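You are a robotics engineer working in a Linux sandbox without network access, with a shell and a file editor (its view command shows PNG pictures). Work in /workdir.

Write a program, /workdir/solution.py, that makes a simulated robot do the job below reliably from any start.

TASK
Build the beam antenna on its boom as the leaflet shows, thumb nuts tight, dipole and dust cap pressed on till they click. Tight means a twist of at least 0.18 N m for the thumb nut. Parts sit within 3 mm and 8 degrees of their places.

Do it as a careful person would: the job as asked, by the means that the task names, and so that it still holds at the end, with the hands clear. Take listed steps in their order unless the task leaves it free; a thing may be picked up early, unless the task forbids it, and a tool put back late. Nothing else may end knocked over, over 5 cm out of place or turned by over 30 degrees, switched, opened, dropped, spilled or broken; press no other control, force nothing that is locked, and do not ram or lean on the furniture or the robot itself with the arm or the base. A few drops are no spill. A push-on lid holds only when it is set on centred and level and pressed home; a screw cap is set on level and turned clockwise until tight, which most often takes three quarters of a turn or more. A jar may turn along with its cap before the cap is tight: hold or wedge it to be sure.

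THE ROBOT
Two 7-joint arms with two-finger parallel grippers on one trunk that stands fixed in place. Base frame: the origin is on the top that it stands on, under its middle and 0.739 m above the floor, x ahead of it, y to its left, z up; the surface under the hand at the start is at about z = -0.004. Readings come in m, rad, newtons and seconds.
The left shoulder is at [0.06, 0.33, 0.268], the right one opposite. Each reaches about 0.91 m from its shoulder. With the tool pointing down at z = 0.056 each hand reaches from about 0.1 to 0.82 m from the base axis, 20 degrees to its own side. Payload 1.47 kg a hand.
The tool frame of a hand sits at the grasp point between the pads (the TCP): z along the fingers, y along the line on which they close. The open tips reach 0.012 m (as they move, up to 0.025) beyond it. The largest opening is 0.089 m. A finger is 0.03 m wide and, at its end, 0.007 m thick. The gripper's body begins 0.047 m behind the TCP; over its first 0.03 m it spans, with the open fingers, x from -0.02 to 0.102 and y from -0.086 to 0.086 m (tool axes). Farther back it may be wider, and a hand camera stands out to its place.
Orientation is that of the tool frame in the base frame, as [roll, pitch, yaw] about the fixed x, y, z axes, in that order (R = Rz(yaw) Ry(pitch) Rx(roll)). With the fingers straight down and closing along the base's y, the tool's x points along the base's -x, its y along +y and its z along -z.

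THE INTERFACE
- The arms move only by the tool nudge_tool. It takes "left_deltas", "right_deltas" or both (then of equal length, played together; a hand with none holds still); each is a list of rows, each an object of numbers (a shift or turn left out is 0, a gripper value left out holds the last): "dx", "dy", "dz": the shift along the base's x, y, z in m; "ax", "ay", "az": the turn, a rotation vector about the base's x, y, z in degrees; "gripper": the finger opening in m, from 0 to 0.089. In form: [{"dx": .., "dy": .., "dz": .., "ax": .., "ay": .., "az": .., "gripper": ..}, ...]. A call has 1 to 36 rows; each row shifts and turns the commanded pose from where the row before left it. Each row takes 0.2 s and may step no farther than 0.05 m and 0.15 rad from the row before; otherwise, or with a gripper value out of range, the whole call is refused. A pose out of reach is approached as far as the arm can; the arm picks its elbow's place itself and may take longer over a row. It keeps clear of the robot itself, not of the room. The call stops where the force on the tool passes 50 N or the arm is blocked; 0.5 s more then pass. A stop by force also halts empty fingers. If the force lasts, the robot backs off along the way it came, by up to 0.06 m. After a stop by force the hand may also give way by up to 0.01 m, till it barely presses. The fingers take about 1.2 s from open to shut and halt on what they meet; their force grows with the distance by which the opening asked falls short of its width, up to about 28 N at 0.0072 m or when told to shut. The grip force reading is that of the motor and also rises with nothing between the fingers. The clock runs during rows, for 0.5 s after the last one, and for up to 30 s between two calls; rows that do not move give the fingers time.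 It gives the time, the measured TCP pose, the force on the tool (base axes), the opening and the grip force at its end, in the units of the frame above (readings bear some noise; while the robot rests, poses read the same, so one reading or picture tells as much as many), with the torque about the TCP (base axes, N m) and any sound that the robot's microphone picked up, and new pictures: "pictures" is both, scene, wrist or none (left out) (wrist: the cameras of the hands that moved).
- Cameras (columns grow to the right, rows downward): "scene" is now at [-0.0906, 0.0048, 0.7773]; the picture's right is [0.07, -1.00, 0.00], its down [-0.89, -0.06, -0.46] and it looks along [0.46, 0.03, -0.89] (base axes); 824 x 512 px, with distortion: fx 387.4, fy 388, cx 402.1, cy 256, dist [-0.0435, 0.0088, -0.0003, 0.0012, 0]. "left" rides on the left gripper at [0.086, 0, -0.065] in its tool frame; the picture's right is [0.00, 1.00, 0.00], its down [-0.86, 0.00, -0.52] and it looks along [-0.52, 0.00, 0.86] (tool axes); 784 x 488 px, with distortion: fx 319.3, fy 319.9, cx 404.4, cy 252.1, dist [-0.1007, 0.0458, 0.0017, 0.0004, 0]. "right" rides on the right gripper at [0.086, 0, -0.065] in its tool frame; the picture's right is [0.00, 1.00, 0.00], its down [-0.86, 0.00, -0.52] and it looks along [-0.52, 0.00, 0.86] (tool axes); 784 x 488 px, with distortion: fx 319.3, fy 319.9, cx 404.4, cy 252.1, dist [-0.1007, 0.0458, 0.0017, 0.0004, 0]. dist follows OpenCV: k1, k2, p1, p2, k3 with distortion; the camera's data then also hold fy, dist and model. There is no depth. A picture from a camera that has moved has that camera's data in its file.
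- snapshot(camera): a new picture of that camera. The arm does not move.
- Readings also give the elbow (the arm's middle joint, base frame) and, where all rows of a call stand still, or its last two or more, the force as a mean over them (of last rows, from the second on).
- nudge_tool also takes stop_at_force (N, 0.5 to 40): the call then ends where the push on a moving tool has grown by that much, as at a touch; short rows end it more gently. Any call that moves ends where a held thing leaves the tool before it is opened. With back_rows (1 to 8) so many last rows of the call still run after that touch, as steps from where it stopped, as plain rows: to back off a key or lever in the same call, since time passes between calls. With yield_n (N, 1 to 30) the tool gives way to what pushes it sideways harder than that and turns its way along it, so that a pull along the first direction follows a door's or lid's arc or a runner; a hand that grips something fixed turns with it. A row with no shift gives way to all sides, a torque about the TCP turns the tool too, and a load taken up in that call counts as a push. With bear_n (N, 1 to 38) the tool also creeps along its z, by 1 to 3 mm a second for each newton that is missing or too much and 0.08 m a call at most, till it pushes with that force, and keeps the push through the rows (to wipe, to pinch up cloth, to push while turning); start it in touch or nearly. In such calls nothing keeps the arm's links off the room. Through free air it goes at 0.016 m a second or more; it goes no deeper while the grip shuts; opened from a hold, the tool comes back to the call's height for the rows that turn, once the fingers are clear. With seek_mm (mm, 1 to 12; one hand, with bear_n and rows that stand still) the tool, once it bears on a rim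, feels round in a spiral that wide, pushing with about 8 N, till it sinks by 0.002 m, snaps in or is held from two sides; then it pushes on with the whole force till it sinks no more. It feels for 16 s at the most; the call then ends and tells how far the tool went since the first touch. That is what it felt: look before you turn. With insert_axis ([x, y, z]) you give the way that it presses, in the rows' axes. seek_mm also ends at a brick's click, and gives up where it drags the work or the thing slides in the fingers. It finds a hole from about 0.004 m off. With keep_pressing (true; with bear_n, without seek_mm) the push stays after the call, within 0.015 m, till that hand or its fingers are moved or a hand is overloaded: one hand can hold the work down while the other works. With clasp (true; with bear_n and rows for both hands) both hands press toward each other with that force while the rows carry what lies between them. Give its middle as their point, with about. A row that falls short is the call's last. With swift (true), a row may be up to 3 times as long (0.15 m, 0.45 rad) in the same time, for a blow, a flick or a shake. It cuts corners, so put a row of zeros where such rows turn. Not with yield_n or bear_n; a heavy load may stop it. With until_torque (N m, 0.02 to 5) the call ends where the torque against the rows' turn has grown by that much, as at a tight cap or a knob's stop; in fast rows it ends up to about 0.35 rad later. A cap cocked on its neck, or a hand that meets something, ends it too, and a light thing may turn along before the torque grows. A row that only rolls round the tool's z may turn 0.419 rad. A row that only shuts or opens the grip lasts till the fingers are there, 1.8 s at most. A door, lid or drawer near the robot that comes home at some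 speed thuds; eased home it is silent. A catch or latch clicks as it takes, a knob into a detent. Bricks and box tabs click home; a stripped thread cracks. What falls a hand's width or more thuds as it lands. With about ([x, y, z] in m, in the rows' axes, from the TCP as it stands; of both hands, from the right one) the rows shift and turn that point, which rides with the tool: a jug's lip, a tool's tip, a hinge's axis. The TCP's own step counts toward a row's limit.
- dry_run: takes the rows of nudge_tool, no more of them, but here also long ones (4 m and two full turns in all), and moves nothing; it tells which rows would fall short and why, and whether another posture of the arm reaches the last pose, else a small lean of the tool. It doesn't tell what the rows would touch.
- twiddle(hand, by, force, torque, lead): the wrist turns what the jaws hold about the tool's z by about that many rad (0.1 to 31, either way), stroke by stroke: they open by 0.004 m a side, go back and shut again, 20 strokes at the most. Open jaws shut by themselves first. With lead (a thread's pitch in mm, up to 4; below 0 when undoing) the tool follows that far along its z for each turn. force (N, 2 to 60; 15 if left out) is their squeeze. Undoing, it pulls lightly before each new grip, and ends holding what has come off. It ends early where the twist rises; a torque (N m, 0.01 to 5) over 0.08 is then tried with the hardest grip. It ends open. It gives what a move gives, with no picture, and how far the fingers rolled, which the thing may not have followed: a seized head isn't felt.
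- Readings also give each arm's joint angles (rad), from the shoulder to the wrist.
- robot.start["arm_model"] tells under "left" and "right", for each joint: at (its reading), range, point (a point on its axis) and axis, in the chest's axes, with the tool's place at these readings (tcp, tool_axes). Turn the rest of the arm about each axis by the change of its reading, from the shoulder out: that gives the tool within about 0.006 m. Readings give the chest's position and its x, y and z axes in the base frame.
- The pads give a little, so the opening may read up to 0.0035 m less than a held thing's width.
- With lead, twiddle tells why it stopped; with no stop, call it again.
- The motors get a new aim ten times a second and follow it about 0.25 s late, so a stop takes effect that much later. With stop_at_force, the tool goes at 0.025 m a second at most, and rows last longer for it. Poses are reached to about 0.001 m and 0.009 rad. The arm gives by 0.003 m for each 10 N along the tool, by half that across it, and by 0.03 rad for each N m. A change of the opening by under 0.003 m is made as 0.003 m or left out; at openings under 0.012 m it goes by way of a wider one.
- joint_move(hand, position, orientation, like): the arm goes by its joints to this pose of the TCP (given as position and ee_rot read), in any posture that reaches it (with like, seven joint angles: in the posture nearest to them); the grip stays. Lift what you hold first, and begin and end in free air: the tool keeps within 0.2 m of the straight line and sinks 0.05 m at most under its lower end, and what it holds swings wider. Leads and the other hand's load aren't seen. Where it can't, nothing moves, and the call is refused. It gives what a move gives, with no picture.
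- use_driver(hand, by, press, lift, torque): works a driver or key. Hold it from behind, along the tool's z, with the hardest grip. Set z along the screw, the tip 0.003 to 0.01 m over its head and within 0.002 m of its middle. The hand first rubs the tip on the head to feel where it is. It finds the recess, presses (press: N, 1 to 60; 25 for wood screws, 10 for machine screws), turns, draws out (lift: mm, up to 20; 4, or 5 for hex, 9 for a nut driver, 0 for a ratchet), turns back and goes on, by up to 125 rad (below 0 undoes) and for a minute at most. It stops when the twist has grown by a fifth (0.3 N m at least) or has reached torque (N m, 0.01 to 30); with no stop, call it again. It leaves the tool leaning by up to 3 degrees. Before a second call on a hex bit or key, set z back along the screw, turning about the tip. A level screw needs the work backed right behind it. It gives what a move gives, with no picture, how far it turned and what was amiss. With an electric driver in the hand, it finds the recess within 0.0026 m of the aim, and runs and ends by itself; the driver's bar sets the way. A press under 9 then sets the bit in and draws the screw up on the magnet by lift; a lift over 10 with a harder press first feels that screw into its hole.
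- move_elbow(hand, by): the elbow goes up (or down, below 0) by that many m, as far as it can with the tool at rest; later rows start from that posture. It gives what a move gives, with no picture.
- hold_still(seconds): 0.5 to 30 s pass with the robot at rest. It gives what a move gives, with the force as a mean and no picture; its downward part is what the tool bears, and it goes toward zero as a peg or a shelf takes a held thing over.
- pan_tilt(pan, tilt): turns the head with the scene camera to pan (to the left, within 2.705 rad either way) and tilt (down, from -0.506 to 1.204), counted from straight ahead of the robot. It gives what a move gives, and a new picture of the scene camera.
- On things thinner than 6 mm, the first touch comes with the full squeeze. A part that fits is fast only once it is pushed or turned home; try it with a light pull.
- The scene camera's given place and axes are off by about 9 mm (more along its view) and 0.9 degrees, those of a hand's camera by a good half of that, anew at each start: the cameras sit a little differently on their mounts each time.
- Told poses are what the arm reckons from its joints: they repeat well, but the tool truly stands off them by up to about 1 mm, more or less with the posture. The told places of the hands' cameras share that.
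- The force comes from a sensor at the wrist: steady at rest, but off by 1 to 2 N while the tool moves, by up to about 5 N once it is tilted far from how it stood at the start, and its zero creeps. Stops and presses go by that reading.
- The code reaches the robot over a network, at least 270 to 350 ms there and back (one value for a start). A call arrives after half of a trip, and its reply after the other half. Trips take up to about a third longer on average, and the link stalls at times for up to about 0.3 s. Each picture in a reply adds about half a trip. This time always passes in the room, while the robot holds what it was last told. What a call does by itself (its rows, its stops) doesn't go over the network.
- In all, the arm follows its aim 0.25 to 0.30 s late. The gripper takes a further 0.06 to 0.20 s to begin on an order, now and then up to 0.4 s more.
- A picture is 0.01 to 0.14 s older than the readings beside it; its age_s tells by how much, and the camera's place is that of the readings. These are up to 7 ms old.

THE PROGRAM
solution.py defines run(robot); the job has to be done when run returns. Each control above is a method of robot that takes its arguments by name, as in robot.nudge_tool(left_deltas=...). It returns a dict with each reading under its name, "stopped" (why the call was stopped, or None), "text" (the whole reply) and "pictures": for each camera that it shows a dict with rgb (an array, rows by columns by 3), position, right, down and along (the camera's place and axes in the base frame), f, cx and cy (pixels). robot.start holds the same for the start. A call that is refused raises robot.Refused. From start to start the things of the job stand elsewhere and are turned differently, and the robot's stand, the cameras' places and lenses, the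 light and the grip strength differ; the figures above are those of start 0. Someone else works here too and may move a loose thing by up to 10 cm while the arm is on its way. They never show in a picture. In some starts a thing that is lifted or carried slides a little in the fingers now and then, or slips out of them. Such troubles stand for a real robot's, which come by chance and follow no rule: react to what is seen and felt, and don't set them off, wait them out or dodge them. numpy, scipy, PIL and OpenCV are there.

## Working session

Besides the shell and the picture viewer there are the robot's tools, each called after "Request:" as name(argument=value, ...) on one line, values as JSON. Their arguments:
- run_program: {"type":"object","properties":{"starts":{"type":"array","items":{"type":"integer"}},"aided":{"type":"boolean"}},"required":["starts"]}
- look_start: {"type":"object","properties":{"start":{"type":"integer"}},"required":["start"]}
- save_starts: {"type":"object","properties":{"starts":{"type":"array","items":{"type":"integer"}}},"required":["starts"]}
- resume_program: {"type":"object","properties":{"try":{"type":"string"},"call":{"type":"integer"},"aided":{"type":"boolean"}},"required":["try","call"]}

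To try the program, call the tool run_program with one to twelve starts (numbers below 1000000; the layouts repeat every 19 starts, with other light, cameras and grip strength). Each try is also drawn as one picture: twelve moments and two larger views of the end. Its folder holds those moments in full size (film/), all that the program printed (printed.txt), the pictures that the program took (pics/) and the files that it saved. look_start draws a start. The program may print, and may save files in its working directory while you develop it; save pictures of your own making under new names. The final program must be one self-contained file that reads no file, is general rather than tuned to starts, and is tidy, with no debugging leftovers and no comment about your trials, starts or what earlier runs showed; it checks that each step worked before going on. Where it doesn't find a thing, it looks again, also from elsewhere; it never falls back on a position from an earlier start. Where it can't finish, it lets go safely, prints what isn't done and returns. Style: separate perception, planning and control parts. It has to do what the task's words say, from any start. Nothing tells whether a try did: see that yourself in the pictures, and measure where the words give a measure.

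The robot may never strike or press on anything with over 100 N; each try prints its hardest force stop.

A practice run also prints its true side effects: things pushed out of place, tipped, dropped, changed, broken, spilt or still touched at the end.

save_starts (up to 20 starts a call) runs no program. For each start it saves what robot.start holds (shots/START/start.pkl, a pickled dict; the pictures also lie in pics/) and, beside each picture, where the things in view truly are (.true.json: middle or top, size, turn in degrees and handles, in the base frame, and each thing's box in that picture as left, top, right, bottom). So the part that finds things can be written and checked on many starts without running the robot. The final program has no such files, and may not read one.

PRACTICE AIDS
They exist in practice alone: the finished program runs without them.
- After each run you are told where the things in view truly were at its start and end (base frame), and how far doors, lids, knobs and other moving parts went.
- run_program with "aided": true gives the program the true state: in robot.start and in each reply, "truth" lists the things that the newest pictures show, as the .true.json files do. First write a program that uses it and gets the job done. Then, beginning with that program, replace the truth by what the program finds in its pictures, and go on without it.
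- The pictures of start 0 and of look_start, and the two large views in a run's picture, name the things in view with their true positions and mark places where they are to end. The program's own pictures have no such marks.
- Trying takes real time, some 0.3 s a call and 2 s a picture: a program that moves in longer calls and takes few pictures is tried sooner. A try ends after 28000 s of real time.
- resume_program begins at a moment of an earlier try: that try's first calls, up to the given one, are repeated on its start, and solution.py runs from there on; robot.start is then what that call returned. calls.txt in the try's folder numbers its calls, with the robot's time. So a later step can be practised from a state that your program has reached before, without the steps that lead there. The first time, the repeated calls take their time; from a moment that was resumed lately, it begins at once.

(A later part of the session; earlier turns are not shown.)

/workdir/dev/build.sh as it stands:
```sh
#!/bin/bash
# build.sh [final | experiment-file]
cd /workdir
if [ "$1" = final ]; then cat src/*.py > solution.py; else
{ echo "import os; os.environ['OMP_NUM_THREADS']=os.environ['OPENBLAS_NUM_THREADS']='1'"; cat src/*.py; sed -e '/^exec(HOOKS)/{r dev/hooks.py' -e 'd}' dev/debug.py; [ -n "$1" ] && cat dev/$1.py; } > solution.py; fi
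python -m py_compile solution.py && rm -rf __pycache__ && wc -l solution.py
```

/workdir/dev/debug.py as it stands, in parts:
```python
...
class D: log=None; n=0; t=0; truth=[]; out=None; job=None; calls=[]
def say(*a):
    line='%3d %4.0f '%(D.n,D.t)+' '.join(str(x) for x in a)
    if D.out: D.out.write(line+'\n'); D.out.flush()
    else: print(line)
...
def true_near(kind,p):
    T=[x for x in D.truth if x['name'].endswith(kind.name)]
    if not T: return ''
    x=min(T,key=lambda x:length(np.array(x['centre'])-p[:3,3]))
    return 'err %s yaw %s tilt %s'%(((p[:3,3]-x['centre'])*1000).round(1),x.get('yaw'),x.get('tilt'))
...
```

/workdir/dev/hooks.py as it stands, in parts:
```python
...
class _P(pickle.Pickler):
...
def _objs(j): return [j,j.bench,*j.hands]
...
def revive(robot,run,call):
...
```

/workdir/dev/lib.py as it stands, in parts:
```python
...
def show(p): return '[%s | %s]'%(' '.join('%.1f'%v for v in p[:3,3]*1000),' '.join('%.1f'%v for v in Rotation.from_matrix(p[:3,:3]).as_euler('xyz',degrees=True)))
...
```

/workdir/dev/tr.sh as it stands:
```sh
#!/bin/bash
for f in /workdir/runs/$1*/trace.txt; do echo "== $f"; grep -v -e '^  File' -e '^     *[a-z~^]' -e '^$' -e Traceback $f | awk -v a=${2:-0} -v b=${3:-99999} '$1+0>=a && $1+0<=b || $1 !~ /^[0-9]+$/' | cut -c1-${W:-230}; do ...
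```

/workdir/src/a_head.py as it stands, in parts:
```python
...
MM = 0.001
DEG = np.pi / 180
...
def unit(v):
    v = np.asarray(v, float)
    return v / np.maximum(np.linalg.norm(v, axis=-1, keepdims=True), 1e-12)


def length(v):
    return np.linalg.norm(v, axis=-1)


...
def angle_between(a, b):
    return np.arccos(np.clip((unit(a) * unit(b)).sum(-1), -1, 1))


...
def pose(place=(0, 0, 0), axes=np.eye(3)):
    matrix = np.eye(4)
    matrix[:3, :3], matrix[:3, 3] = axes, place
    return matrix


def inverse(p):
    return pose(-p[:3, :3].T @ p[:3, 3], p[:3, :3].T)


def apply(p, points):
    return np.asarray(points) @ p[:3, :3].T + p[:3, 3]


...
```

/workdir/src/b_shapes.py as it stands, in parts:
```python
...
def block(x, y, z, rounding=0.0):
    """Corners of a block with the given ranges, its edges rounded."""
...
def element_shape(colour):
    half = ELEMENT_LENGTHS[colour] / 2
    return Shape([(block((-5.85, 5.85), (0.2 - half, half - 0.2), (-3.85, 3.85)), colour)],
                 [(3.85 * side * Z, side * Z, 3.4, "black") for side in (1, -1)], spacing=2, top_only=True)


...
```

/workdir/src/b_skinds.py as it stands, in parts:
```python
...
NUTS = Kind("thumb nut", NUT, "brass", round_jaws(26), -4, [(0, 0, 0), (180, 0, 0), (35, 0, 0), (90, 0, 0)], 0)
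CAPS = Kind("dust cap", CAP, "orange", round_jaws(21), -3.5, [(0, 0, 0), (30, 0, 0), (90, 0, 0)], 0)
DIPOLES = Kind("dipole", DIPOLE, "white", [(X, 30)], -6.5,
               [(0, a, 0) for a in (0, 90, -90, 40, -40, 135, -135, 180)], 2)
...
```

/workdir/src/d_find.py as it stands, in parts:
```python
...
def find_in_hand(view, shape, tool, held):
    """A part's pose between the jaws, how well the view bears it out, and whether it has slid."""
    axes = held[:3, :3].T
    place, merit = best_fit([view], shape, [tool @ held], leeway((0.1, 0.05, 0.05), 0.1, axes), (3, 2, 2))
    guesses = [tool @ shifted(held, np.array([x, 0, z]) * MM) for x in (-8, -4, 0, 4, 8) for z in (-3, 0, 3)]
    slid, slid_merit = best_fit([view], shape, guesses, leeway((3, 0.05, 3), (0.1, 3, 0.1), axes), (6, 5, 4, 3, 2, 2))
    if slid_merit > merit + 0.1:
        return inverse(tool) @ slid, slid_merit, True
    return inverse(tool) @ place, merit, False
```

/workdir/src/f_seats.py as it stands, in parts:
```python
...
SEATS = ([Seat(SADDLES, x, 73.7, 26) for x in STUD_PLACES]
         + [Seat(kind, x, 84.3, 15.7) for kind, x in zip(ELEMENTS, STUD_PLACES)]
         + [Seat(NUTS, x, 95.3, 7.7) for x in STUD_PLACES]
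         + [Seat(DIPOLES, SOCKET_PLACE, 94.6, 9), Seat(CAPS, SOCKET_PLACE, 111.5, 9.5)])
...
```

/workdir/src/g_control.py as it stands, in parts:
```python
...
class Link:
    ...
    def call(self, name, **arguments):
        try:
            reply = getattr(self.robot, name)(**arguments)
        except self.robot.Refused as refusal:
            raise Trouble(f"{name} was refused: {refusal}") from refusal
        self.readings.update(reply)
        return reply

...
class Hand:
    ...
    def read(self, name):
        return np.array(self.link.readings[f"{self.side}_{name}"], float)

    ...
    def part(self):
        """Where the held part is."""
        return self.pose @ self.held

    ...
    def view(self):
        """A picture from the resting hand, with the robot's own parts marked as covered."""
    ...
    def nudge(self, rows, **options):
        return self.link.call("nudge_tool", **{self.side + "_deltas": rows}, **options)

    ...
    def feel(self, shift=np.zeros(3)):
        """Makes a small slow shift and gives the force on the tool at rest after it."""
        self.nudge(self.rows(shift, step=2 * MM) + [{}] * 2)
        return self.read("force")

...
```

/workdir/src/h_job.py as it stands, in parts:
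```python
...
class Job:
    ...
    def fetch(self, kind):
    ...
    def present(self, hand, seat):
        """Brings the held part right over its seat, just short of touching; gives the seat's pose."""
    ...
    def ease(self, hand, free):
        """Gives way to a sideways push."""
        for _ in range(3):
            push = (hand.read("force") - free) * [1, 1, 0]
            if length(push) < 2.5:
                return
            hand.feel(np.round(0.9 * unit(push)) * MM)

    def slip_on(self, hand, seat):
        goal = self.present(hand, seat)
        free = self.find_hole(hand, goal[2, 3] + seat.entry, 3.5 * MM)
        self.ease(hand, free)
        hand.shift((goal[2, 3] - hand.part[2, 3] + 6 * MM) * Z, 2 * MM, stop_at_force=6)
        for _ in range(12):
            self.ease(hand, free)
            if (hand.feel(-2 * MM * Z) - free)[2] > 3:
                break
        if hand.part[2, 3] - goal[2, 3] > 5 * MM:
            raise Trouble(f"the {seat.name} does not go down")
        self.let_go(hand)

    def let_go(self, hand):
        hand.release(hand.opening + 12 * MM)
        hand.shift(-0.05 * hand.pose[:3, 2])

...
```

Request:
run_program(starts=[13], aided=true)

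```text
start 13: the program ran to its end; ended at 338 s after 213 calls; force stops 0; side effects: beam saddle1 is still touched; beam element1 is still touched; picture: runs/012_start13/film.png
truly, at the start (base frame, m): element saddle middle [0.547, -0.252, 0.004], turned -168.0 degrees; red element middle [0.445, 0.477, 0.015], turned -98.0 degrees; element saddle middle [0.199, -0.214, 0.004], turned -161.0 degrees; gold element middle [0.455, 0.552, 0.015], turned -98.0 degrees; element saddle middle [0.218, 0.062, 0.004], turned -15.0 degrees; green element middle [0.44, 0.439, 0.015], turned -98.0 degrees; element saddle middle [0.291, -0.365, 0.004], turned -5.0 degrees; blue element middle [0.45, 0.515, 0.015], turned -98.0 degrees; thumb nut middle [0.422, 0.112, 0.0], turned 4.0 degrees; thumb nut middle [0.36, -0.393, 0.0], turned -175.0 degrees; thumb nut middle [0.504, -0.17, 0.0], turned -88.0 degrees; thumb nut middle [0.608, -0.301, 0.0], turned -156.0 degrees; loop dipole middle [0.434, 0.394, 0.024], turned -98.0 degrees; dust cap middle [0.195, -0.162, 0.001], turned 171.0 degrees; antenna leaflet middle [0.551, 0.125, 0.126], turned -87.0 degrees; antenna boom middle [0.324, 0.12, 0.041], turned -87.0 degrees
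truly, at the end (base frame, m): element saddle middle [0.317, 0.283, 0.067], turned -87.0 degrees; red element middle [0.317, 0.283, 0.077], turned -87.0 degrees; element saddle middle [0.324, 0.127, 0.067], turned -88.0 degrees; gold element middle [0.325, 0.127, 0.081], turned 92.0 degrees; element saddle middle [0.218, 0.062, 0.004], turned -15.0 degrees; green element middle [0.44, 0.439, 0.015], turned -98.0 degrees; element saddle middle [0.291, -0.365, 0.004], turned -5.0 degrees; blue element middle [0.45, 0.515, 0.015], turned -98.0 degrees; thumb nut middle [0.422, 0.112, 0.0], turned 4.0 degrees; thumb nut middle [0.36, -0.393, 0.0], turned -175.0 degrees; thumb nut middle [0.504, -0.17, 0.0], turned -88.0 degrees; thumb nut middle [0.608, -0.301, 0.0], turned -156.0 degrees; loop dipole middle [0.434, 0.394, 0.024], turned -98.0 degrees; dust cap middle [0.195, -0.162, 0.001], turned 171.0 degrees; antenna boom middle [0.324, 0.12, 0.041], turned -87.0 degrees; antenna leaflet middle [0.551, 0.125, 0.126], turned -87.0 degrees
```

```bash
cd /workdir && dev/tr.sh 012 50 | grep -v -e again -e choose
```

```text
== /workdir/runs/012_start13/trace.txt
 57   88 ## build  saddle 31 mm from 
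 64   99 identify saddle [547.5 -252.1 4.2 | -0.0 -0.0 12.0] 0.77 err [ 0.5 -0.1  0.2] yaw -168.0 tilt 0
 75  116 inspect [0.3 0.0 23.3 | 179.7 -0.0 90.0] -> [0.2 -0.0 23.2 | 179.7 0.0 90.0] sup 0.77 open 23.9 err [0.2 0.5 0.1] yaw -167.0 tilt 1
 81  125 inspect [0.2 -0.0 23.2 | 179.7 0.0 90.0] -> [0.2 -0.0 23.2 | 179.7 0.0 90.0] sup 0.82 open 23.9 err [-0.3  0.2  0.3] yaw -87.0 tilt 0
 83  129 present goal-nominal [-0.07 -0.07 -0.4 ] part-goal [-0.18  0.49 28.2 ]
 92  144 let_go at [-163.7 -0.3 73.7 | -0.0 -0.0 -179.9] [-0.8 -0.9  3.7]
 96  149 ## build  red element 31 mm 
106  167 identify red element [446.2 476.5 14.7 | -0.0 0.0 -97.5] 0.94 err [ 1.2 -0.5 -0.3] yaw -98.0 tilt 0
118  185 inspect [-0.4 0.0 22.6 | 180.0 -0.0 90.0] -> [-0.3 0.0 22.5 | -180.0 -0.0 89.9] sup 0.79 open 12.1 err [ 0.9 -0.1 -0.6] yaw -98.0 tilt 0
124  193 inspect [-0.3 0.0 22.5 | -180.0 -0.0 89.9] -> [-0.5 0.0 21.0 | -179.3 -0.0 89.8] sup 0.86 open 12.1 err [ 0.7 -0.8  1. ] yaw -87.0 tilt 0
126  197 present goal-nominal [ 0.28  0.43 -0.11] part-goal [ 0.66 -0.34 17.36]
133  207 let_go at [-163.1 0.7 88.7 | 0.3 0.1 -0.0] [-2.8  0.2  5.7]
137  212 ## build  saddle 186 mm from
145  228 identify saddle [199.4 -213.9 3.5 | 0.0 0.0 19.3] 0.71 err [ 0.4  0.1 -0.5] yaw -161.0 tilt 0
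156  244 inspect [7.3 0.0 20.5 | -180.0 30.2 -0.0] -> [8.0 0.0 19.4 | 180.0 28.8 0.0] sup 0.73 open 30.1 err [ 1.5  0.6 -0.5] yaw -161.0 tilt 0
162  253 inspect [8.0 0.0 19.4 | 180.0 28.8 0.0] -> [8.2 0.0 19.5 | 180.0 28.9 0.0] sup 0.80 open 30.1 err [-0.3  1.8  0.1] yaw -88.0 tilt 1
163  256 present goal-nominal [ 0.16  0.44 -0.22] part-goal [-0.25 -0.34 27.62]
173  272 let_go at [-9.0 0.2 74.2 | -0.1 0.2 179.9] [-1.4 -2.   6.3]
177  277 ## build  gold element 186 m
187  297 identify gold element [456.3 552.4 15.5 | 0.0 0.0 -97.5] 0.95 err [1.3 0.4 0.5] yaw -98.0 tilt 0
200  316 inspect [-0.0 0.0 22.1 | -180.0 -0.0 -90.0] -> [-0.0 0.1 22.1 | -180.0 0.0 -90.0] sup 0.70 open 12.1 err [ 0.9 -0.9  0.1] yaw -97.0 tilt 0
205  325 inspect [-0.0 0.1 22.1 | -180.0 0.0 -90.0] -> [0.1 0.0 20.4 | 179.4 0.0 -90.2] sup 0.87 open 12.1 err [-0.3 -1.2  1.2] yaw 93.0 tilt 0
206  328 present goal-nominal [-0.44 -0.04 -0.11] part-goal [ 0.45 -0.15 17.54]
213  338 !! build  gold element 186 m TROUBLE the gold element 186 mm from the red end does not go down
<run_path>.Trouble: the gold element 186 mm from the red end does not go down
213  338 END cpu 8
```

```bash
cd /workdir && python - <<'E'
p='/workdir/src/b_shapes.py'; s=open(p).read()
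s=s.replace("block((-5.85, 5.85), (0.2 - half, half - 0.2), (-3.85, 3.85))","block((-5.95, 5.95), (0.1 - half, half - 0.1), (-3.95, 3.95))").replace("(3.85 * side * Z","(3.95 * side * Z")
open(p,'w').write(s)
p='/workdir/src/d_find.py'; s=open(p).read()
s=s.replace('''    if slid_merit > merit + 0.1:
''','''    sight, moved = unit(place[:3, 3] - view.eye), slid[:3, 3] - apply(tool, held[:3, 3])
    change = length([length(np.cross(moved, sight)) / MM, moved @ sight / (3.5 * MM),
                     angle_between(slid[:3, 2], place[:3, 2]) / (4 * DEG)])
    if slid_merit > merit + 0.05 and change > 1:
''')
open(p,'w').write(s)
p='/workdir/src/h_job.py'; s=open(p).read()
s=s.replace("goal[2, 3] > 5 * MM:","goal[2, 3] > 8 * MM:")
open(p,'w').write(s)
E
cat > dev/x3.py <<'E'
def dump(job): _P(open('state%d.pkl'%D.n,'wb')).dump([dict(o.__dict__) for o in _objs(job)]); say('STATE')
def experiment(robot):
    job=revive(robot,'012_start13',177); D.n=214
    job.let_go(job.hands[0]); job.bench.built.append((SEATS[5].kind,job.bench.boom@SEATS[5].place))
    h=job.fetch(NUTS); g=job.present(h,SEATS[8]); h.feel(3*MM*Z); dump(job)
    P=h.pose; cur=np.zeros(2)
    for o in [(3,0),(0,0),(1,0),(2,0),(-1,0),(-2,0),(0,1),(0,-1),(0,2),(0,0)]:
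        d=np.array(o)-cur; cur=np.array(o,float)
        h.nudge([{'dx':d[0]*MM,'dy':d[1]*MM},{},{}]); p=h.pose; out=[]; n=0; f0=h.read('force')
        for i in range(14):
            h.nudge([{'dz':-MM},{}]); n+=1; f=h.read('force')-f0
            if length(f)>1: out.append('%.1f:(%.1f %.1f %.1f)'%((h.part[2,3]-h.boom[2,3])/MM,*f))
            if f[2]>6: break
        say(o,((p[:2,3]-P[:2,3])/MM).round(1),((h.pose[:2,3]-P[:2,3])/MM).round(1),' '.join(out))
        h.nudge([{'dz':MM}]*n)
    dump(job)
E
dev/build.sh x3
```

```text
1656 solution.py
```

Request:
resume_program(try="012_start13", call=213, aided=true)

```text
start 13: the program ran to its end; ended at 518 s after 123 calls; force stops 0; side effects: beam nut0 is still touched; picture: runs/013_start13/film.png
truly, at the start (base frame, m): element saddle middle [0.547, -0.252, 0.004], turned -168.0 degrees; red element middle [0.445, 0.477, 0.015], turned -98.0 degrees; element saddle middle [0.199, -0.214, 0.004], turned -161.0 degrees; gold element middle [0.455, 0.552, 0.015], turned -98.0 degrees; element saddle middle [0.218, 0.062, 0.004], turned -15.0 degrees; green element middle [0.44, 0.439, 0.015], turned -98.0 degrees; element saddle middle [0.291, -0.365, 0.004], turned -5.0 degrees; blue element middle [0.45, 0.515, 0.015], turned -98.0 degrees; thumb nut middle [0.422, 0.112, 0.0], turned 4.0 degrees; thumb nut middle [0.36, -0.393, 0.0], turned -175.0 degrees; thumb nut middle [0.504, -0.17, 0.0], turned -88.0 degrees; thumb nut middle [0.608, -0.301, 0.0], turned -156.0 degrees; loop dipole middle [0.434, 0.394, 0.024], turned -98.0 degrees; dust cap middle [0.195, -0.162, 0.001], turned 171.0 degrees; antenna leaflet middle [0.551, 0.125, 0.126], turned -87.0 degrees; antenna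 boom middle [0.324, 0.12, 0.041], turned -87.0 degrees
truly, at the end (base frame, m): element saddle middle [0.316, 0.283, 0.07], turned -87.0 degrees; red element middle [0.317, 0.283, 0.08], turned -87.0 degrees; element saddle middle [0.324, 0.128, 0.068], turned -87.0 degrees; gold element middle [0.324, 0.127, 0.079], turned 94.0 degrees; element saddle middle [0.218, 0.062, 0.004], turned -15.0 degrees; green element middle [0.44, 0.439, 0.015], turned -98.0 degrees; element saddle middle [0.291, -0.365, 0.004], turned -5.0 degrees; blue element middle [0.45, 0.515, 0.015], turned -98.0 degrees; thumb nut middle [0.316, 0.283, 0.097], turned -26.0 degrees; thumb nut middle [0.36, -0.393, 0.0], turned -175.0 degrees; thumb nut middle [0.504, -0.17, 0.0], turned -88.0 degrees; thumb nut middle [0.608, -0.301, 0.0], turned -156.0 degrees; loop dipole middle [0.434, 0.394, 0.024], turned -98.0 degrees; dust cap middle [0.195, -0.162, 0.001], turned 171.0 degrees; antenna boom middle [0.324, 0.121, 0.043], turned -87.0 degrees; element rest middle [0.444, 0.468, 0.003], turned -98.0 degrees
```

```bash
cd /workdir && dev/tr.sh 013
```

```text
== /workdir/runs/013_start13/trace.txt
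214  339 let_go at  [-2.4  1.6  5.5]
224  354 identify thumb nut [422.1 110.9 1.2 | 0.0 0.0 -156.7] 0.82 err [ 0.1 -1.1  1.2] yaw 4.0 tilt 0
224  354 choose_grip  left thumb nut [422.1 110.9 1.2 | 0.0 0.0 -156.7]  -> grip(w26 lean0 c0.0) 0.042 
228  359    again [-0.  -0.  -0.1  0.  -0.   0.4] 0.83
233  367    again [ 0.1 -0.  -0.   0.  -0.   0.9] 0.69
237  373 inspect [-0.1 0.0 20.8 | 179.9 0.0 105.0] -> [-0.2 0.0 20.8 | 179.9 0.0 105.0] sup 0.61 open 26.0 err [ 0.7 -1.3  0.4] yaw 3.0 tilt 0
242  381 inspect [-0.2 0.0 20.8 | 179.9 0.0 105.0] -> [-0.3 0.0 20.8 | 179.9 0.0 105.0] sup 0.60 open 25.7 err [ 0.5 -0.4  0.5] yaw -21.0 tilt 0
244  384 present goal-nominal [0.26 0.61 0.04] part-goal [-0.35  0.22  9.48]
245  386 STATE
254  398 (3, 0) [3. 0.] [3.9 0. ] 103.2:(-0.9 0.3 3.3) 103.2:(-2.1 0.5 5.8) 103.2:(-3.1 0.7 8.4)
266  415 (0, 0) [ 0.8 -0.1] [ 0.3 -0.1] 101.2:(-1.7 0.3 3.1) 101.1:(-3.0 0.6 5.5) 101.1:(-4.4 0.9 8.3)
275  429 (1, 0) [1. 0.] [ 1.5 -0.2] 103.3:(0.6 0.0 1.3) 103.3:(-0.5 0.3 3.4) 103.3:(-1.9 0.5 6.1)
285  443 (2, 0) [2.1 0.3] [ 3.1 -0.1] 103.2:(-0.5 0.1 3.1) 103.2:(-2.2 0.6 5.9) 103.1:(-3.2 0.7 8.3)
296  459 (-1, 0) [-0.6  0.1] [-1.2  0.2] 101.1:(-0.9 0.2 -1.7) 101.1:(-4.5 0.2 1.1) 101.1:(-5.9 0.2 3.8) 101.1:(-7.5 0.6 6.5)
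303  470 (-2, 0) [-2.2 -0.6] [-1.8  0.5] 103.0:(-1.0 0.9 0.8) 102.3:(-2.3 5.8 2.8) 101.8:(-2.7 6.2 2.9) 101.0:(-1.4 6.3 4.7) 101.0:(-1.1 5.4 6.5)
310  480 (0, 1) [-1.6  0.1] [-0.1  1.1] 103.0:(-0.2 1.0 0.6) 101.7:(0.1 1.6 1.0) 101.5:(-1.1 3.4 1.6) 101.1:(-1.7 4.6 3.2) 101.1:(-3.3 4.6 6.2)
319  492 (0, -1) [ 0.  -0.2] [-0.1  1.1] 103.7:(-0.8 2.8 1.4) 103.2:(-0.9 2.8 1.4) 101.9:(-1.0 4.2 1.9) 101.7:(-1.5 6.0 2.7) 101.5:(-2.7 6.1 5.2) 101.5:(-4.6 6.1 8.2)
327  504 (0, 2) [-0.7  0.3] [0.  1.3] 103.0:(-0.8 -1.3 -0.3) 102.1:(-1.8 2.5 1.5) 101.5:(-2.1 1.8 2.2) 101.5:(-1.1 1.0 2.8) 101.5:(-2.6 1.2 5.3) 101.5:(-4.1 1.3 7.9)
335  515 (0, 0) [-0.3  0.1] [-0.1  1.4] 104.1:(2.2 -0.7 -0.2) 103.1:(2.7 1.0 0.8) 102.3:(2.2 4.2 2.1) 101.6:(-0.5 4.0 3.2) 101.6:(1.2 3.2 3.7) 101.6:(-0.2 3.5 6.2)
336  518 STATE
336  518 END cpu 1
```

```bash
cd /workdir && sed -n '294,298p' runs/013*/calls.txt; cat > dev/x3.py <<'E'
def dump(job): _P(open('state%d.pkl'%D.n,'wb')).dump([dict(o.__dict__) for o in _objs(job)]); say('STATE')
def probe(h,offs,fmax=6):
    P=h.pose; cur=np.zeros(2)
    for o in offs:
        d=np.array(o)-cur; cur=np.array(o,float)
        h.nudge([{'dx':d[0]*MM,'dy':d[1]*MM},{},{}]); p=h.pose; out=[]; n=0; f0=h.read('force')
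        for i in range(20):
            h.nudge([{'dz':-MM},{}]); n+=1; f=h.read('force')-f0
            if length(f)>1: out.append('%.1f:(%.1f %.1f %.1f)'%((h.part[2,3]-h.boom[2,3])/MM,*f))
            if f[2]>fmax: break
        say(o,((p[:2,3]-P[:2,3])/MM).round(1),((h.pose[:2,3]-P[:2,3])/MM).round(1),' '.join(out))
        h.nudge([{'dz':MM}]*n)
def experiment(robot):
    job=revive(robot,'013_start13',245); D.n=297; h=job.hands[0]
    say(h.feel(2*MM*Z)); job.ease(h,np.zeros(3)); say(h.read('force'),h.read('wrist_torque'),h.posture)
    for i in range(4):
        r=job.link.call('twiddle',hand='left',by=31,force=15,torque=0.25,lead=1.0)
        say(r['text'].split('head pan')[-1][20:],show(h.part),h.opening,h.read('wrist_torque'),[k for k in r if k not in robot.start]); h.view(); say(true_near(NUTS,h.part))
        if r['stopped']: break
    job.let_go(h); h.view(); say([x for x in D.truth if 'nut' in x['name']][:1])
    job.bench.built.append((NUTS,job.bench.boom@SEATS[8].place))
    h=job.fetch(DIPOLES); g=job.present(h,SEATS[12]); h.feel(2*MM*Z); dump(job)
    probe(h,[(4,0),(2,0),(1,0),(0,2),(0,1),(-2,0),(0,0)],3)
    dump(job)
E
dev/build.sh x3
```

```text
294 456.2 s nudge_tool
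295 457.6 s nudge_tool
296 458.9 s nudge_tool
297 461.6 s nudge_tool
298 463.1 s nudge_tool
1664 solution.py
```

Request:
resume_program(try="013_start13", call=296, aided=true)

```text
start 13: the program ran to its end; ended at 777 s after 113 calls; force stops 0; side effects: beam dipole is still touched; picture: runs/014_start13/film.png
truly, at the start (base frame, m): element saddle middle [0.547, -0.252, 0.004], turned -168.0 degrees; red element middle [0.445, 0.477, 0.015], turned -98.0 degrees; element saddle middle [0.199, -0.214, 0.004], turned -161.0 degrees; gold element middle [0.455, 0.552, 0.015], turned -98.0 degrees; element saddle middle [0.218, 0.062, 0.004], turned -15.0 degrees; green element middle [0.44, 0.439, 0.015], turned -98.0 degrees; element saddle middle [0.291, -0.365, 0.004], turned -5.0 degrees; blue element middle [0.45, 0.515, 0.015], turned -98.0 degrees; thumb nut middle [0.422, 0.112, 0.0], turned 4.0 degrees; thumb nut middle [0.36, -0.393, 0.0], turned -175.0 degrees; thumb nut middle [0.504, -0.17, 0.0], turned -88.0 degrees; thumb nut middle [0.608, -0.301, 0.0], turned -156.0 degrees; loop dipole middle [0.434, 0.394, 0.024], turned -98.0 degrees; dust cap middle [0.195, -0.162, 0.001], turned 171.0 degrees; antenna leaflet middle [0.551, 0.125, 0.126], turned -87.0 degrees; antenna boom middle [0.324, 0.12, 0.041], turned -87.0 degrees
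truly, at the end (base frame, m): element saddle middle [0.316, 0.283, 0.067], turned -87.0 degrees; red element middle [0.316, 0.283, 0.077], turned -87.0 degrees; element saddle middle [0.324, 0.127, 0.067], turned -87.0 degrees; gold element middle [0.324, 0.127, 0.077], turned 94.0 degrees; element saddle middle [0.218, 0.062, 0.004], turned -15.0 degrees; green element middle [0.44, 0.439, 0.015], turned -98.0 degrees; element saddle middle [0.291, -0.365, 0.004], turned -5.0 degrees; blue element middle [0.45, 0.515, 0.015], turned -98.0 degrees; thumb nut middle [0.316, 0.282, 0.088], turned -34.0 degrees; thumb nut middle [0.36, -0.393, 0.0], turned -175.0 degrees; thumb nut middle [0.504, -0.17, 0.0], turned -88.0 degrees; thumb nut middle [0.608, -0.301, 0.0], turned -156.0 degrees; loop dipole middle [0.318, 0.207, 0.1], turned -87.0 degrees; dust cap middle [0.195, -0.162, 0.001], turned 171.0 degrees; antenna boom middle [0.324, 0.12, 0.041], turned -87.0 degrees; antenna leaflet middle [0.551, 0.125, 0.126], turned -87.0 degrees
```

```bash
cd /workdir && W=500 dev/tr.sh 014
```

```text
== /workdir/runs/014_start13/trace.txt
298  462 [-0.1 -0.1  0.5]
298  462 [-0.1 -0.1  0.5] [ 0.    0.02 -0.01] [ 0.2  -0.59 -0.02  2.92 -0.01  0.81 -1.07]
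299  526    > twiddle {'by': 31, 'force': 15, 'torque': 0.25, 'lead': 1.0} z113.3 F [0.1, -0.2, 0.3] fingers rolled: 18.151 | strokes: 7
299  526 6]
fingers rolled: 18.151
strokes: 7 [316.0 281.5 92.5 | 0.3 -0.9 42.6] 0.0384 [ 0.    0.04 -0.01] ['left_mean force', 'right_mean force', 'fingers rolled', 'strokes']
301  527 err [-0.  -0.5  1.5] yaw 17.0 tilt 0
302  590    > twiddle {'by': 31, 'force': 15, 'torque': 0.25, 'lead': 1.0} z110.2 F [0.0, -0.1, 0.5] fingers rolled: 15.708 | strokes: 6
302  590 6]
fingers rolled: 15.708
strokes: 6 [316.5 281.1 89.4 | -0.7 -0.7 42.2] 0.0384 [-0.01  0.02 -0.01] ['left_mean force', 'right_mean force', 'fingers rolled', 'strokes']
304  592 err [ 0.5 -0.9  0.4] yaw -167.0 tilt 0
305  627    > twiddle {'by': 31, 'force': 15, 'torque': 0.25, 'lead': 1.0} z110.0 F [0.0, -0.1, 0.6] fingers rolled: 3.613 | strokes: 4 | stopped: the twist at the wrist rose to the torque asked for
305  627 6]
fingers rolled: 3.613
strokes: 4
stopped: the twist at the wrist rose to the torque asked for [315.8 282.2 89.2 | 0.1 0.5 -124.4] 0.0384 [-0.01  0.02 -0.01] ['left_mean force', 'right_mean force', 'fingers rolled', 'strokes']
307  629 err [-0.2  0.2  1.2] yaw -34.0 tilt 0
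307  629 let_go at [-163.7 -1.2 95.7 | 0.0 0.5 -37.2] [ 0.1 -0.1  0.6]
311  634 [{'name': 'thumb nut', 'centre': [0.316, 0.282, 0.088], 'size': [0.026, 0.026, 0.014], 'yaw': -34.0, 'tilt': 0, 'foot_top_z': [0.081, 0.095]}]
319  645 identify dipole [434.9 393.7 24.6 | 0.0 0.0 -97.4] 0.72 err [ 0.9 -0.3  0.6] yaw -98.0 tilt 0
319  645 choose_grip  left dipole [434.9 393.7 24.6 | 0.0 0.0 -97.4]  -> grip(w30 lean0 c0.0) 0.046 
324  652    again [ 0.1 -0.   0.1  0.   0.  -0. ] 0.76
327  657    again [0.  0.1 0.1 0.  0.  0. ] 0.63
331  663 inspect [0.7 0.0 18.7 | 179.9 -0.0 90.0] -> [0.2 -0.0 20.6 | 178.8 -0.0 89.8] sup 0.54 open 30.1 err [ 0.1  0.  -0.7] yaw -97.0 tilt 1
336  670 inspect [0.2 -0.0 20.6 | 178.8 -0.0 89.8] -> [1.5 -0.1 18.2 | 179.9 -0.0 89.7] sup 0.63 open 30.1 err [0.8 0.1 1.4] yaw -87.0 tilt 1
338  674 present goal-nominal [-0.79  0.33 -0.14] part-goal [-0.13 -0.12 11.34]
339  676 STATE
345  684 (4, 0) [ 4.  -0.1] [ 3.3 -0.1] 104.5:(-0.8 -0.1 2.3) 104.2:(-1.3 0.2 3.3)
359  703 (2, 0) [1.7 0.2] [1.3 0.4] 97.1:(-0.5 -0.1 0.9) 97.0:(-1.4 0.3 3.2)
374  725 (1, 0) [0.4 0.3] [1.6 0. ] 97.0:(-0.1 0.1 3.0) 97.0:(-1.2 0.7 5.7)
383  739 (0, 2) [-0.5  2.2] [0.5 0.8] 104.1:(0.2 -0.9 1.2) 103.9:(-0.1 -1.2 2.7) 103.1:(1.4 -3.1 2.5) 102.8:(-0.9 -3.6 4.5)
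392  752 (0, 1) [-0.2  1. ] [0.5 0.8] 103.2:(1.3 -0.2 1.4) 102.8:(1.2 -0.2 2.5) 102.4:(2.6 0.4 4.1)
399  762 (-2, 0) [-1.7  0.1] [-2.1 -0.4] 104.6:(0.5 -0.2 1.9) 104.6:(-0.3 0.2 3.7)
408  775 (0, 0) [0.3 0.2] [ 0.6 -0.2] 102.8:(1.3 -0.3 1.0) 102.4:(2.7 0.7 3.6)
409  777 STATE
409  777 END cpu 2
```

```bash
cd /workdir && python - <<'E'
s=open('dev/x3.py').read(); s=s[:s.index('def experiment')]
s+='''
def press(job,h):
    for i in range(16):
        r=h.nudge([{'dz':-MM},{}]); f=h.read('force'); t=r['text'].split('head pan')[-1].split('\\n')[1:]
        say(((inverse(h.boom)@h.part)[:3,3]/MM).round(1),f,h.read('wrist_torque'),t,[k for k in r if 'ound' in k or 'hear' in k])
        if f[2]>40 or 'click' in r['text']: break
    for i in range(2): say(h.feel(-MM*Z),((inverse(h.boom)@h.part)[:3,3]/MM).round(1))
    while h.read('force')[2]>4: h.feel(2*MM*Z)
    say(h.read('force'),((inverse(h.boom)@h.part)[:3,3]/MM).round(1))
def experiment(robot):
    job=revive(robot,'014_start13',339); D.n=375; h=job.hands[0]
    press(job,h); job.let_go(h); h.view(); say([x for x in D.truth if 'dipole' in x['name']][:1])
    job.bench.built.append((DIPOLES,job.bench.boom@SEATS[12].place))
    h=job.fetch(CAPS); g=job.present(h,SEATS[13]); h.feel(2*MM*Z); dump(job)
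    probe(h,[(4,0),(2,0),(1,0),(0,2),(0,1),(-2,0),(0,-1),(0,0)],3)
    dump(job); h.feel(-8*MM*Z)
    press(job,h); job.let_go(h); h.view(); say([x for x in D.truth if 'cap' in x['name']][:1])
'''
open('dev/x3.py','w').write(s)
E
dev/build.sh x3
```

```text
1669 solution.py
```

Request:
resume_program(try="014_start13", call=374, aided=true)

```text
start 13: the program ran to its end; ended at 972 s after 169 calls; force stops 0; side effects: none; picture: runs/015_start13/film.png
truly, at the start (base frame, m): element saddle middle [0.547, -0.252, 0.004], turned -168.0 degrees; red element middle [0.445, 0.477, 0.015], turned -98.0 degrees; element saddle middle [0.199, -0.214, 0.004], turned -161.0 degrees; gold element middle [0.455, 0.552, 0.015], turned -98.0 degrees; element saddle middle [0.218, 0.062, 0.004], turned -15.0 degrees; green element middle [0.44, 0.439, 0.015], turned -98.0 degrees; element saddle middle [0.291, -0.365, 0.004], turned -5.0 degrees; blue element middle [0.45, 0.515, 0.015], turned -98.0 degrees; thumb nut middle [0.422, 0.112, 0.0], turned 4.0 degrees; thumb nut middle [0.36, -0.393, 0.0], turned -175.0 degrees; thumb nut middle [0.504, -0.17, 0.0], turned -88.0 degrees; thumb nut middle [0.608, -0.301, 0.0], turned -156.0 degrees; loop dipole middle [0.434, 0.394, 0.024], turned -98.0 degrees; dust cap middle [0.195, -0.162, 0.001], turned 171.0 degrees; antenna leaflet middle [0.551, 0.125, 0.126], turned -87.0 degrees; antenna boom middle [0.324, 0.12, 0.041], turned -87.0 degrees
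truly, at the end (base frame, m): element saddle middle [0.316, 0.283, 0.067], turned -87.0 degrees; red element middle [0.316, 0.283, 0.077], turned -87.0 degrees; element saddle middle [0.324, 0.127, 0.067], turned -87.0 degrees; gold element middle [0.324, 0.127, 0.077], turned 94.0 degrees; element saddle middle [0.218, 0.062, 0.004], turned -15.0 degrees; green element middle [0.44, 0.439, 0.015], turned -98.0 degrees; element saddle middle [0.291, -0.365, 0.004], turned -5.0 degrees; blue element middle [0.45, 0.515, 0.015], turned -98.0 degrees; thumb nut middle [0.316, 0.282, 0.088], turned -34.0 degrees; thumb nut middle [0.36, -0.393, 0.0], turned -175.0 degrees; thumb nut middle [0.504, -0.17, 0.0], turned -88.0 degrees; thumb nut middle [0.608, -0.301, 0.0], turned -156.0 degrees; loop dipole middle [0.32, 0.207, 0.088], turned -87.0 degrees; dust cap middle [0.32, 0.207, 0.105], turned -115.0 degrees; antenna boom middle [0.324, 0.12, 0.041], turned -87.0 degrees; antenna leaflet middle [0.551, 0.125, 0.126], turned -87.0 degrees
```

```bash
cd /workdir && W=260 dev/tr.sh 015
```

```text
== /workdir/runs/015_start13/trace.txt
376  728 [-87.9   0.5  96.8] [-0.5  1.7  7.6] [0.   0.   0.02] [] []
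377  729 [-87.9   0.5  96.8] [-1.6  2.4 10. ] [0.03 0.03 0.03] [] []
378  730 [-87.9   0.5  96.8] [-2.9  3.  12.7] [0.04 0.05 0.03] [] []
379  732 [-87.9   0.5  96.7] [-4.2  3.6 15.3] [0.05 0.09 0.06] [] []
380  733 [-87.8   0.5  96.7] [-5.4  4.1 17.9] [0.07 0.11 0.07] [] []
381  734 [-87.8   0.5  96.6] [-6.5  4.7 20.5] [0.09 0.15 0.08] [] []
382  736 [-87.8   0.6  96.6] [-7.8  5.1 23.1] [0.12 0.18 0.09] [] []
383  737 [-87.8   0.6  96.6] [-7.8  5.2 23.1] [0.13 0.18 0.09] [] []
384  738 [-88.2   0.3  95.9] [-8.8  6.4 23.9] [0.06 0.11 0.07] ['heard: snap'] ['heard']
385  740 [-88.2   0.4  95.9] [-12.1   5.5  27. ] [0.08 0.12 0.09] [] []
386  741 [-88.2   0.4  95.8] [-12.7   5.9  29.1] [0.11 0.21 0.09] [] []
387  742 [-88.2   0.5  95.6] [-11.1   6.8  30.4] [0.17 0.2  0.06] [] []
388  743 [-88.2   0.9  94.5] [-10.7   7.1  30.6] [0.18 0.2  0.06] [] []
389  745 [-88.2   1.   93.5] [-10.9   7.   30.6] [0.19 0.2  0.06] [] []
390  746 [-88.3   1.5  92.2] [-10.9   7.1  30.6] [0.19 0.22 0.06] [] []
391  747 [-88.3   1.7  91.9] [-9.3  7.7 30.8] [0.21 0.19 0.05] [] []
392  749 [-9.2  7.7 31.1] [-88.2   1.9  90.8]
393  750 [-9.1  7.5 31.5] [-88.2   2.2  90. ]
399  759 [5.  0.9 1.2] [-88.3   2.3  90. ]
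399  759 let_go at [-88.3 2.3 90.0 | 0.1 -0.0 0.3] [5.  0.9 1.2]
403  764 [{'name': 'loop dipole', 'centre': [0.32, 0.207, 0.088], 'size': [0.03, 0.172, 0.039], 'yaw': -87.0, 'tilt': 0, 'foot_top_z': [0.068, 0.107]}]
411  778 identify dust cap [194.5 -161.8 0.7 | -0.0 0.0 -145.5] 0.90 err [-0.5  0.2 -0.3] yaw 171.0 tilt 0
411  778 choose_grip  right dust cap [194.5 -161.8 0.7 | -0.0 0.0 -145.5]  -> grip(w21 lean0 c0.0) 0.037 
415  784    again [-0.1  0.   0.2  0.   0.  -0.4] 0.86
418  788    again [-0.   0.1 -0.2 -0.  -0.  -0.5] 0.43
422  794 inspect [0.0 0.0 21.9 | 180.0 -0.0 -135.0] -> [0.0 -0.0 21.9 | 180.0 -0.0 -135.0] sup 0.79 open 20.8 err [-0.4 -0.4  0. ] yaw 171.0 tilt 0
426  800 inspect [0.0 -0.0 21.9 | 180.0 -0.0 -135.0] -> [-0.1 -0.0 21.9 | 180.0 -0.0 -135.0] sup 0.56 open 20.8 err [ 0.1 -0.5 -0.2] yaw -116.0 tilt 0
427  803 present goal-nominal [-0.72  0.13 -0.31] part-goal [-0.49 -0.08 11.  ]
428  804 STATE
434  812 (4, 0) [4.5 0.3] [4.7 0.8] 121.5:(0.2 0.1 1.0) 121.5:(-0.1 0.1 2.7) 121.5:(0.0 -0.3 4.2)
440  822 (2, 0) [ 2.4 -0.2] [2.7 0.3] 121.6:(-0.1 -0.3 2.2) 121.6:(-0.3 -0.5 3.9)
455  842 (1, 0) [1.6 0.2] [0.3 0.5] 121.1:(-0.6 0.1 1.4) 120.1:(-0.8 0.8 0.1) 112.8:(-0.3 0.2 1.5) 112.8:(-0.5 -0.2 2.7) 112.8:(-1.0 -1.0 4.2)
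461  852 (0, 2) [0.  2.3] [0.1 2.6] 121.5:(0.0 -0.1 2.3) 121.5:(-0.2 -0.7 3.8)
477  874 (0, 1) [0.2 1.3] [0.6 0.4] 121.3:(0.1 -1.1 2.1) 120.9:(0.3 -1.3 2.4) 118.7:(-0.1 -2.5 -0.1) 118.6:(-0.3 -3.4 0.6) 118.2:(-0.2 -3.6 1.2) 116.9:(-0.4 -3.6 1.3) 116.3:(-0.5 -3.6 1.3) 115.2:(-0.7 -3.6 1.5) 114.1:(-0.6 -3.4 1.1) 113.1:(-0.7 -3.8 1.5) 113.0
483  886 (-2, 0) [-1.7 -0.1] [-2.   0.5] 121.7:(1.1 0.0 2.3) 121.7:(0.2 -1.0 4.1)
498  906 (0, -1) [-0.1 -0.5] [ 0.4 -0.6] 119.8:(0.6 0.8 0.6) 119.4:(0.7 2.5 0.8) 118.1:(0.4 2.8 1.2) 117.6:(0.4 2.9 1.0) 115.9:(0.4 3.1 1.1) 115.3:(0.5 3.0 1.1) 114.6:(0.6 3.2 1.0) 113.1:(0.4 3.2 1.3) 113.0:(0.5 2.6 2.0) 113.0:(0.0 1.8 3.5)
513  928 (0, 0) [ 0.  -0.3] [0.7 0.1] 113.0:(0.1 0.5 1.8) 113.0:(-0.2 -0.2 3.9)
514  932 STATE
516  935 [-87.9  -1.1 114.2] [-0.1 -0.2  0. ] [ 0.03 -0.01 -0.03] [] []
517  936 [-87.6  -1.1 113.2] [ 0.  -0.2  0.1] [ 0.03  0.   -0.03] [] []
518  938 [-87.8  -0.9 113. ] [ 0.  -0.1  1.6] [ 0.03 -0.02 -0.03] [] []
519  939 [-87.8  -0.9 113. ] [-0.2 -0.5  2.8] [ 0.04 -0.03 -0.03] [] []
520  940 [-88.1  -0.7 112.9] [-0.2 -0.8  4.1] [ 0.01  0.01 -0.02] [] []
521  942 [-88.5  -0.7 113. ] [ 0.  -1.5  5.4] [ 0.   -0.02 -0.03] [] []
522  943 [-88.5  -0.6 113. ] [-1.4 -3.4  7.4] [-0.03  0.05 -0.03] [] []
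523  944 [-88.4  -0.6 113. ] [-0.2 -1.4  7.7] [ 0.02  0.   -0.02] [] []
524  946 [-88.5  -0.6 112.9] [-1.2 -4.4 10.1] [-0.06  0.01 -0.02] [] []
525  947 [-88.4  -0.6 112.9] [-1.  -3.2 10.8] [-0.02  0.03 -0.02] [] []
526  948 [-88.5  -0.5 112.9] [-2.1 -6.2 13.5] [-0.11  0.05 -0.02] [] []
527  949 [-88.4  -0.5 112.8] [-1.9 -5.  14.3] [-0.08  0.05 -0.03] [] []
528  951 [-88.5  -0.5 112.8] [-3.  -8.2 16.7] [-0.14  0.07 -0.01] [] []
529  952 [-88.2  -0.9 111.9] [-4.2 -9.  17.5] [-0.17  0.09 -0.04] ['heard: snap'] ['heard']
530  954 [-88.2  -0.8 111.8] [-4.6 -9.6 18.8] [-0.27  0.11 -0.04] [] []
531  955 [-88.3  -0.8 111.6] [ -5.1 -10.6  20.3] [-0.24  0.12 -0.05] [] []
532  956 [ -5.3 -11.5  22.1] [-88.3  -0.8 111.4]
533  958 [ -5.4 -11.3  21.7] [-88.1  -0.8 110.8]
539  967 [2.1 0.6 2.5] [-87.8  -0.6 110.6]
539  967 let_go at [-87.8 -0.6 110.6 | -0.5 0.2 14.8] [2.1 0.6 2.5]
543  971 [{'name': 'dust cap', 'centre': [0.32, 0.207, 0.105], 'size': [0.021, 0.021, 0.015], 'yaw': -115.0, 'tilt': 0, 'foot_top_z': [0.098, 0.113]}]
543  971 END cpu 2
```

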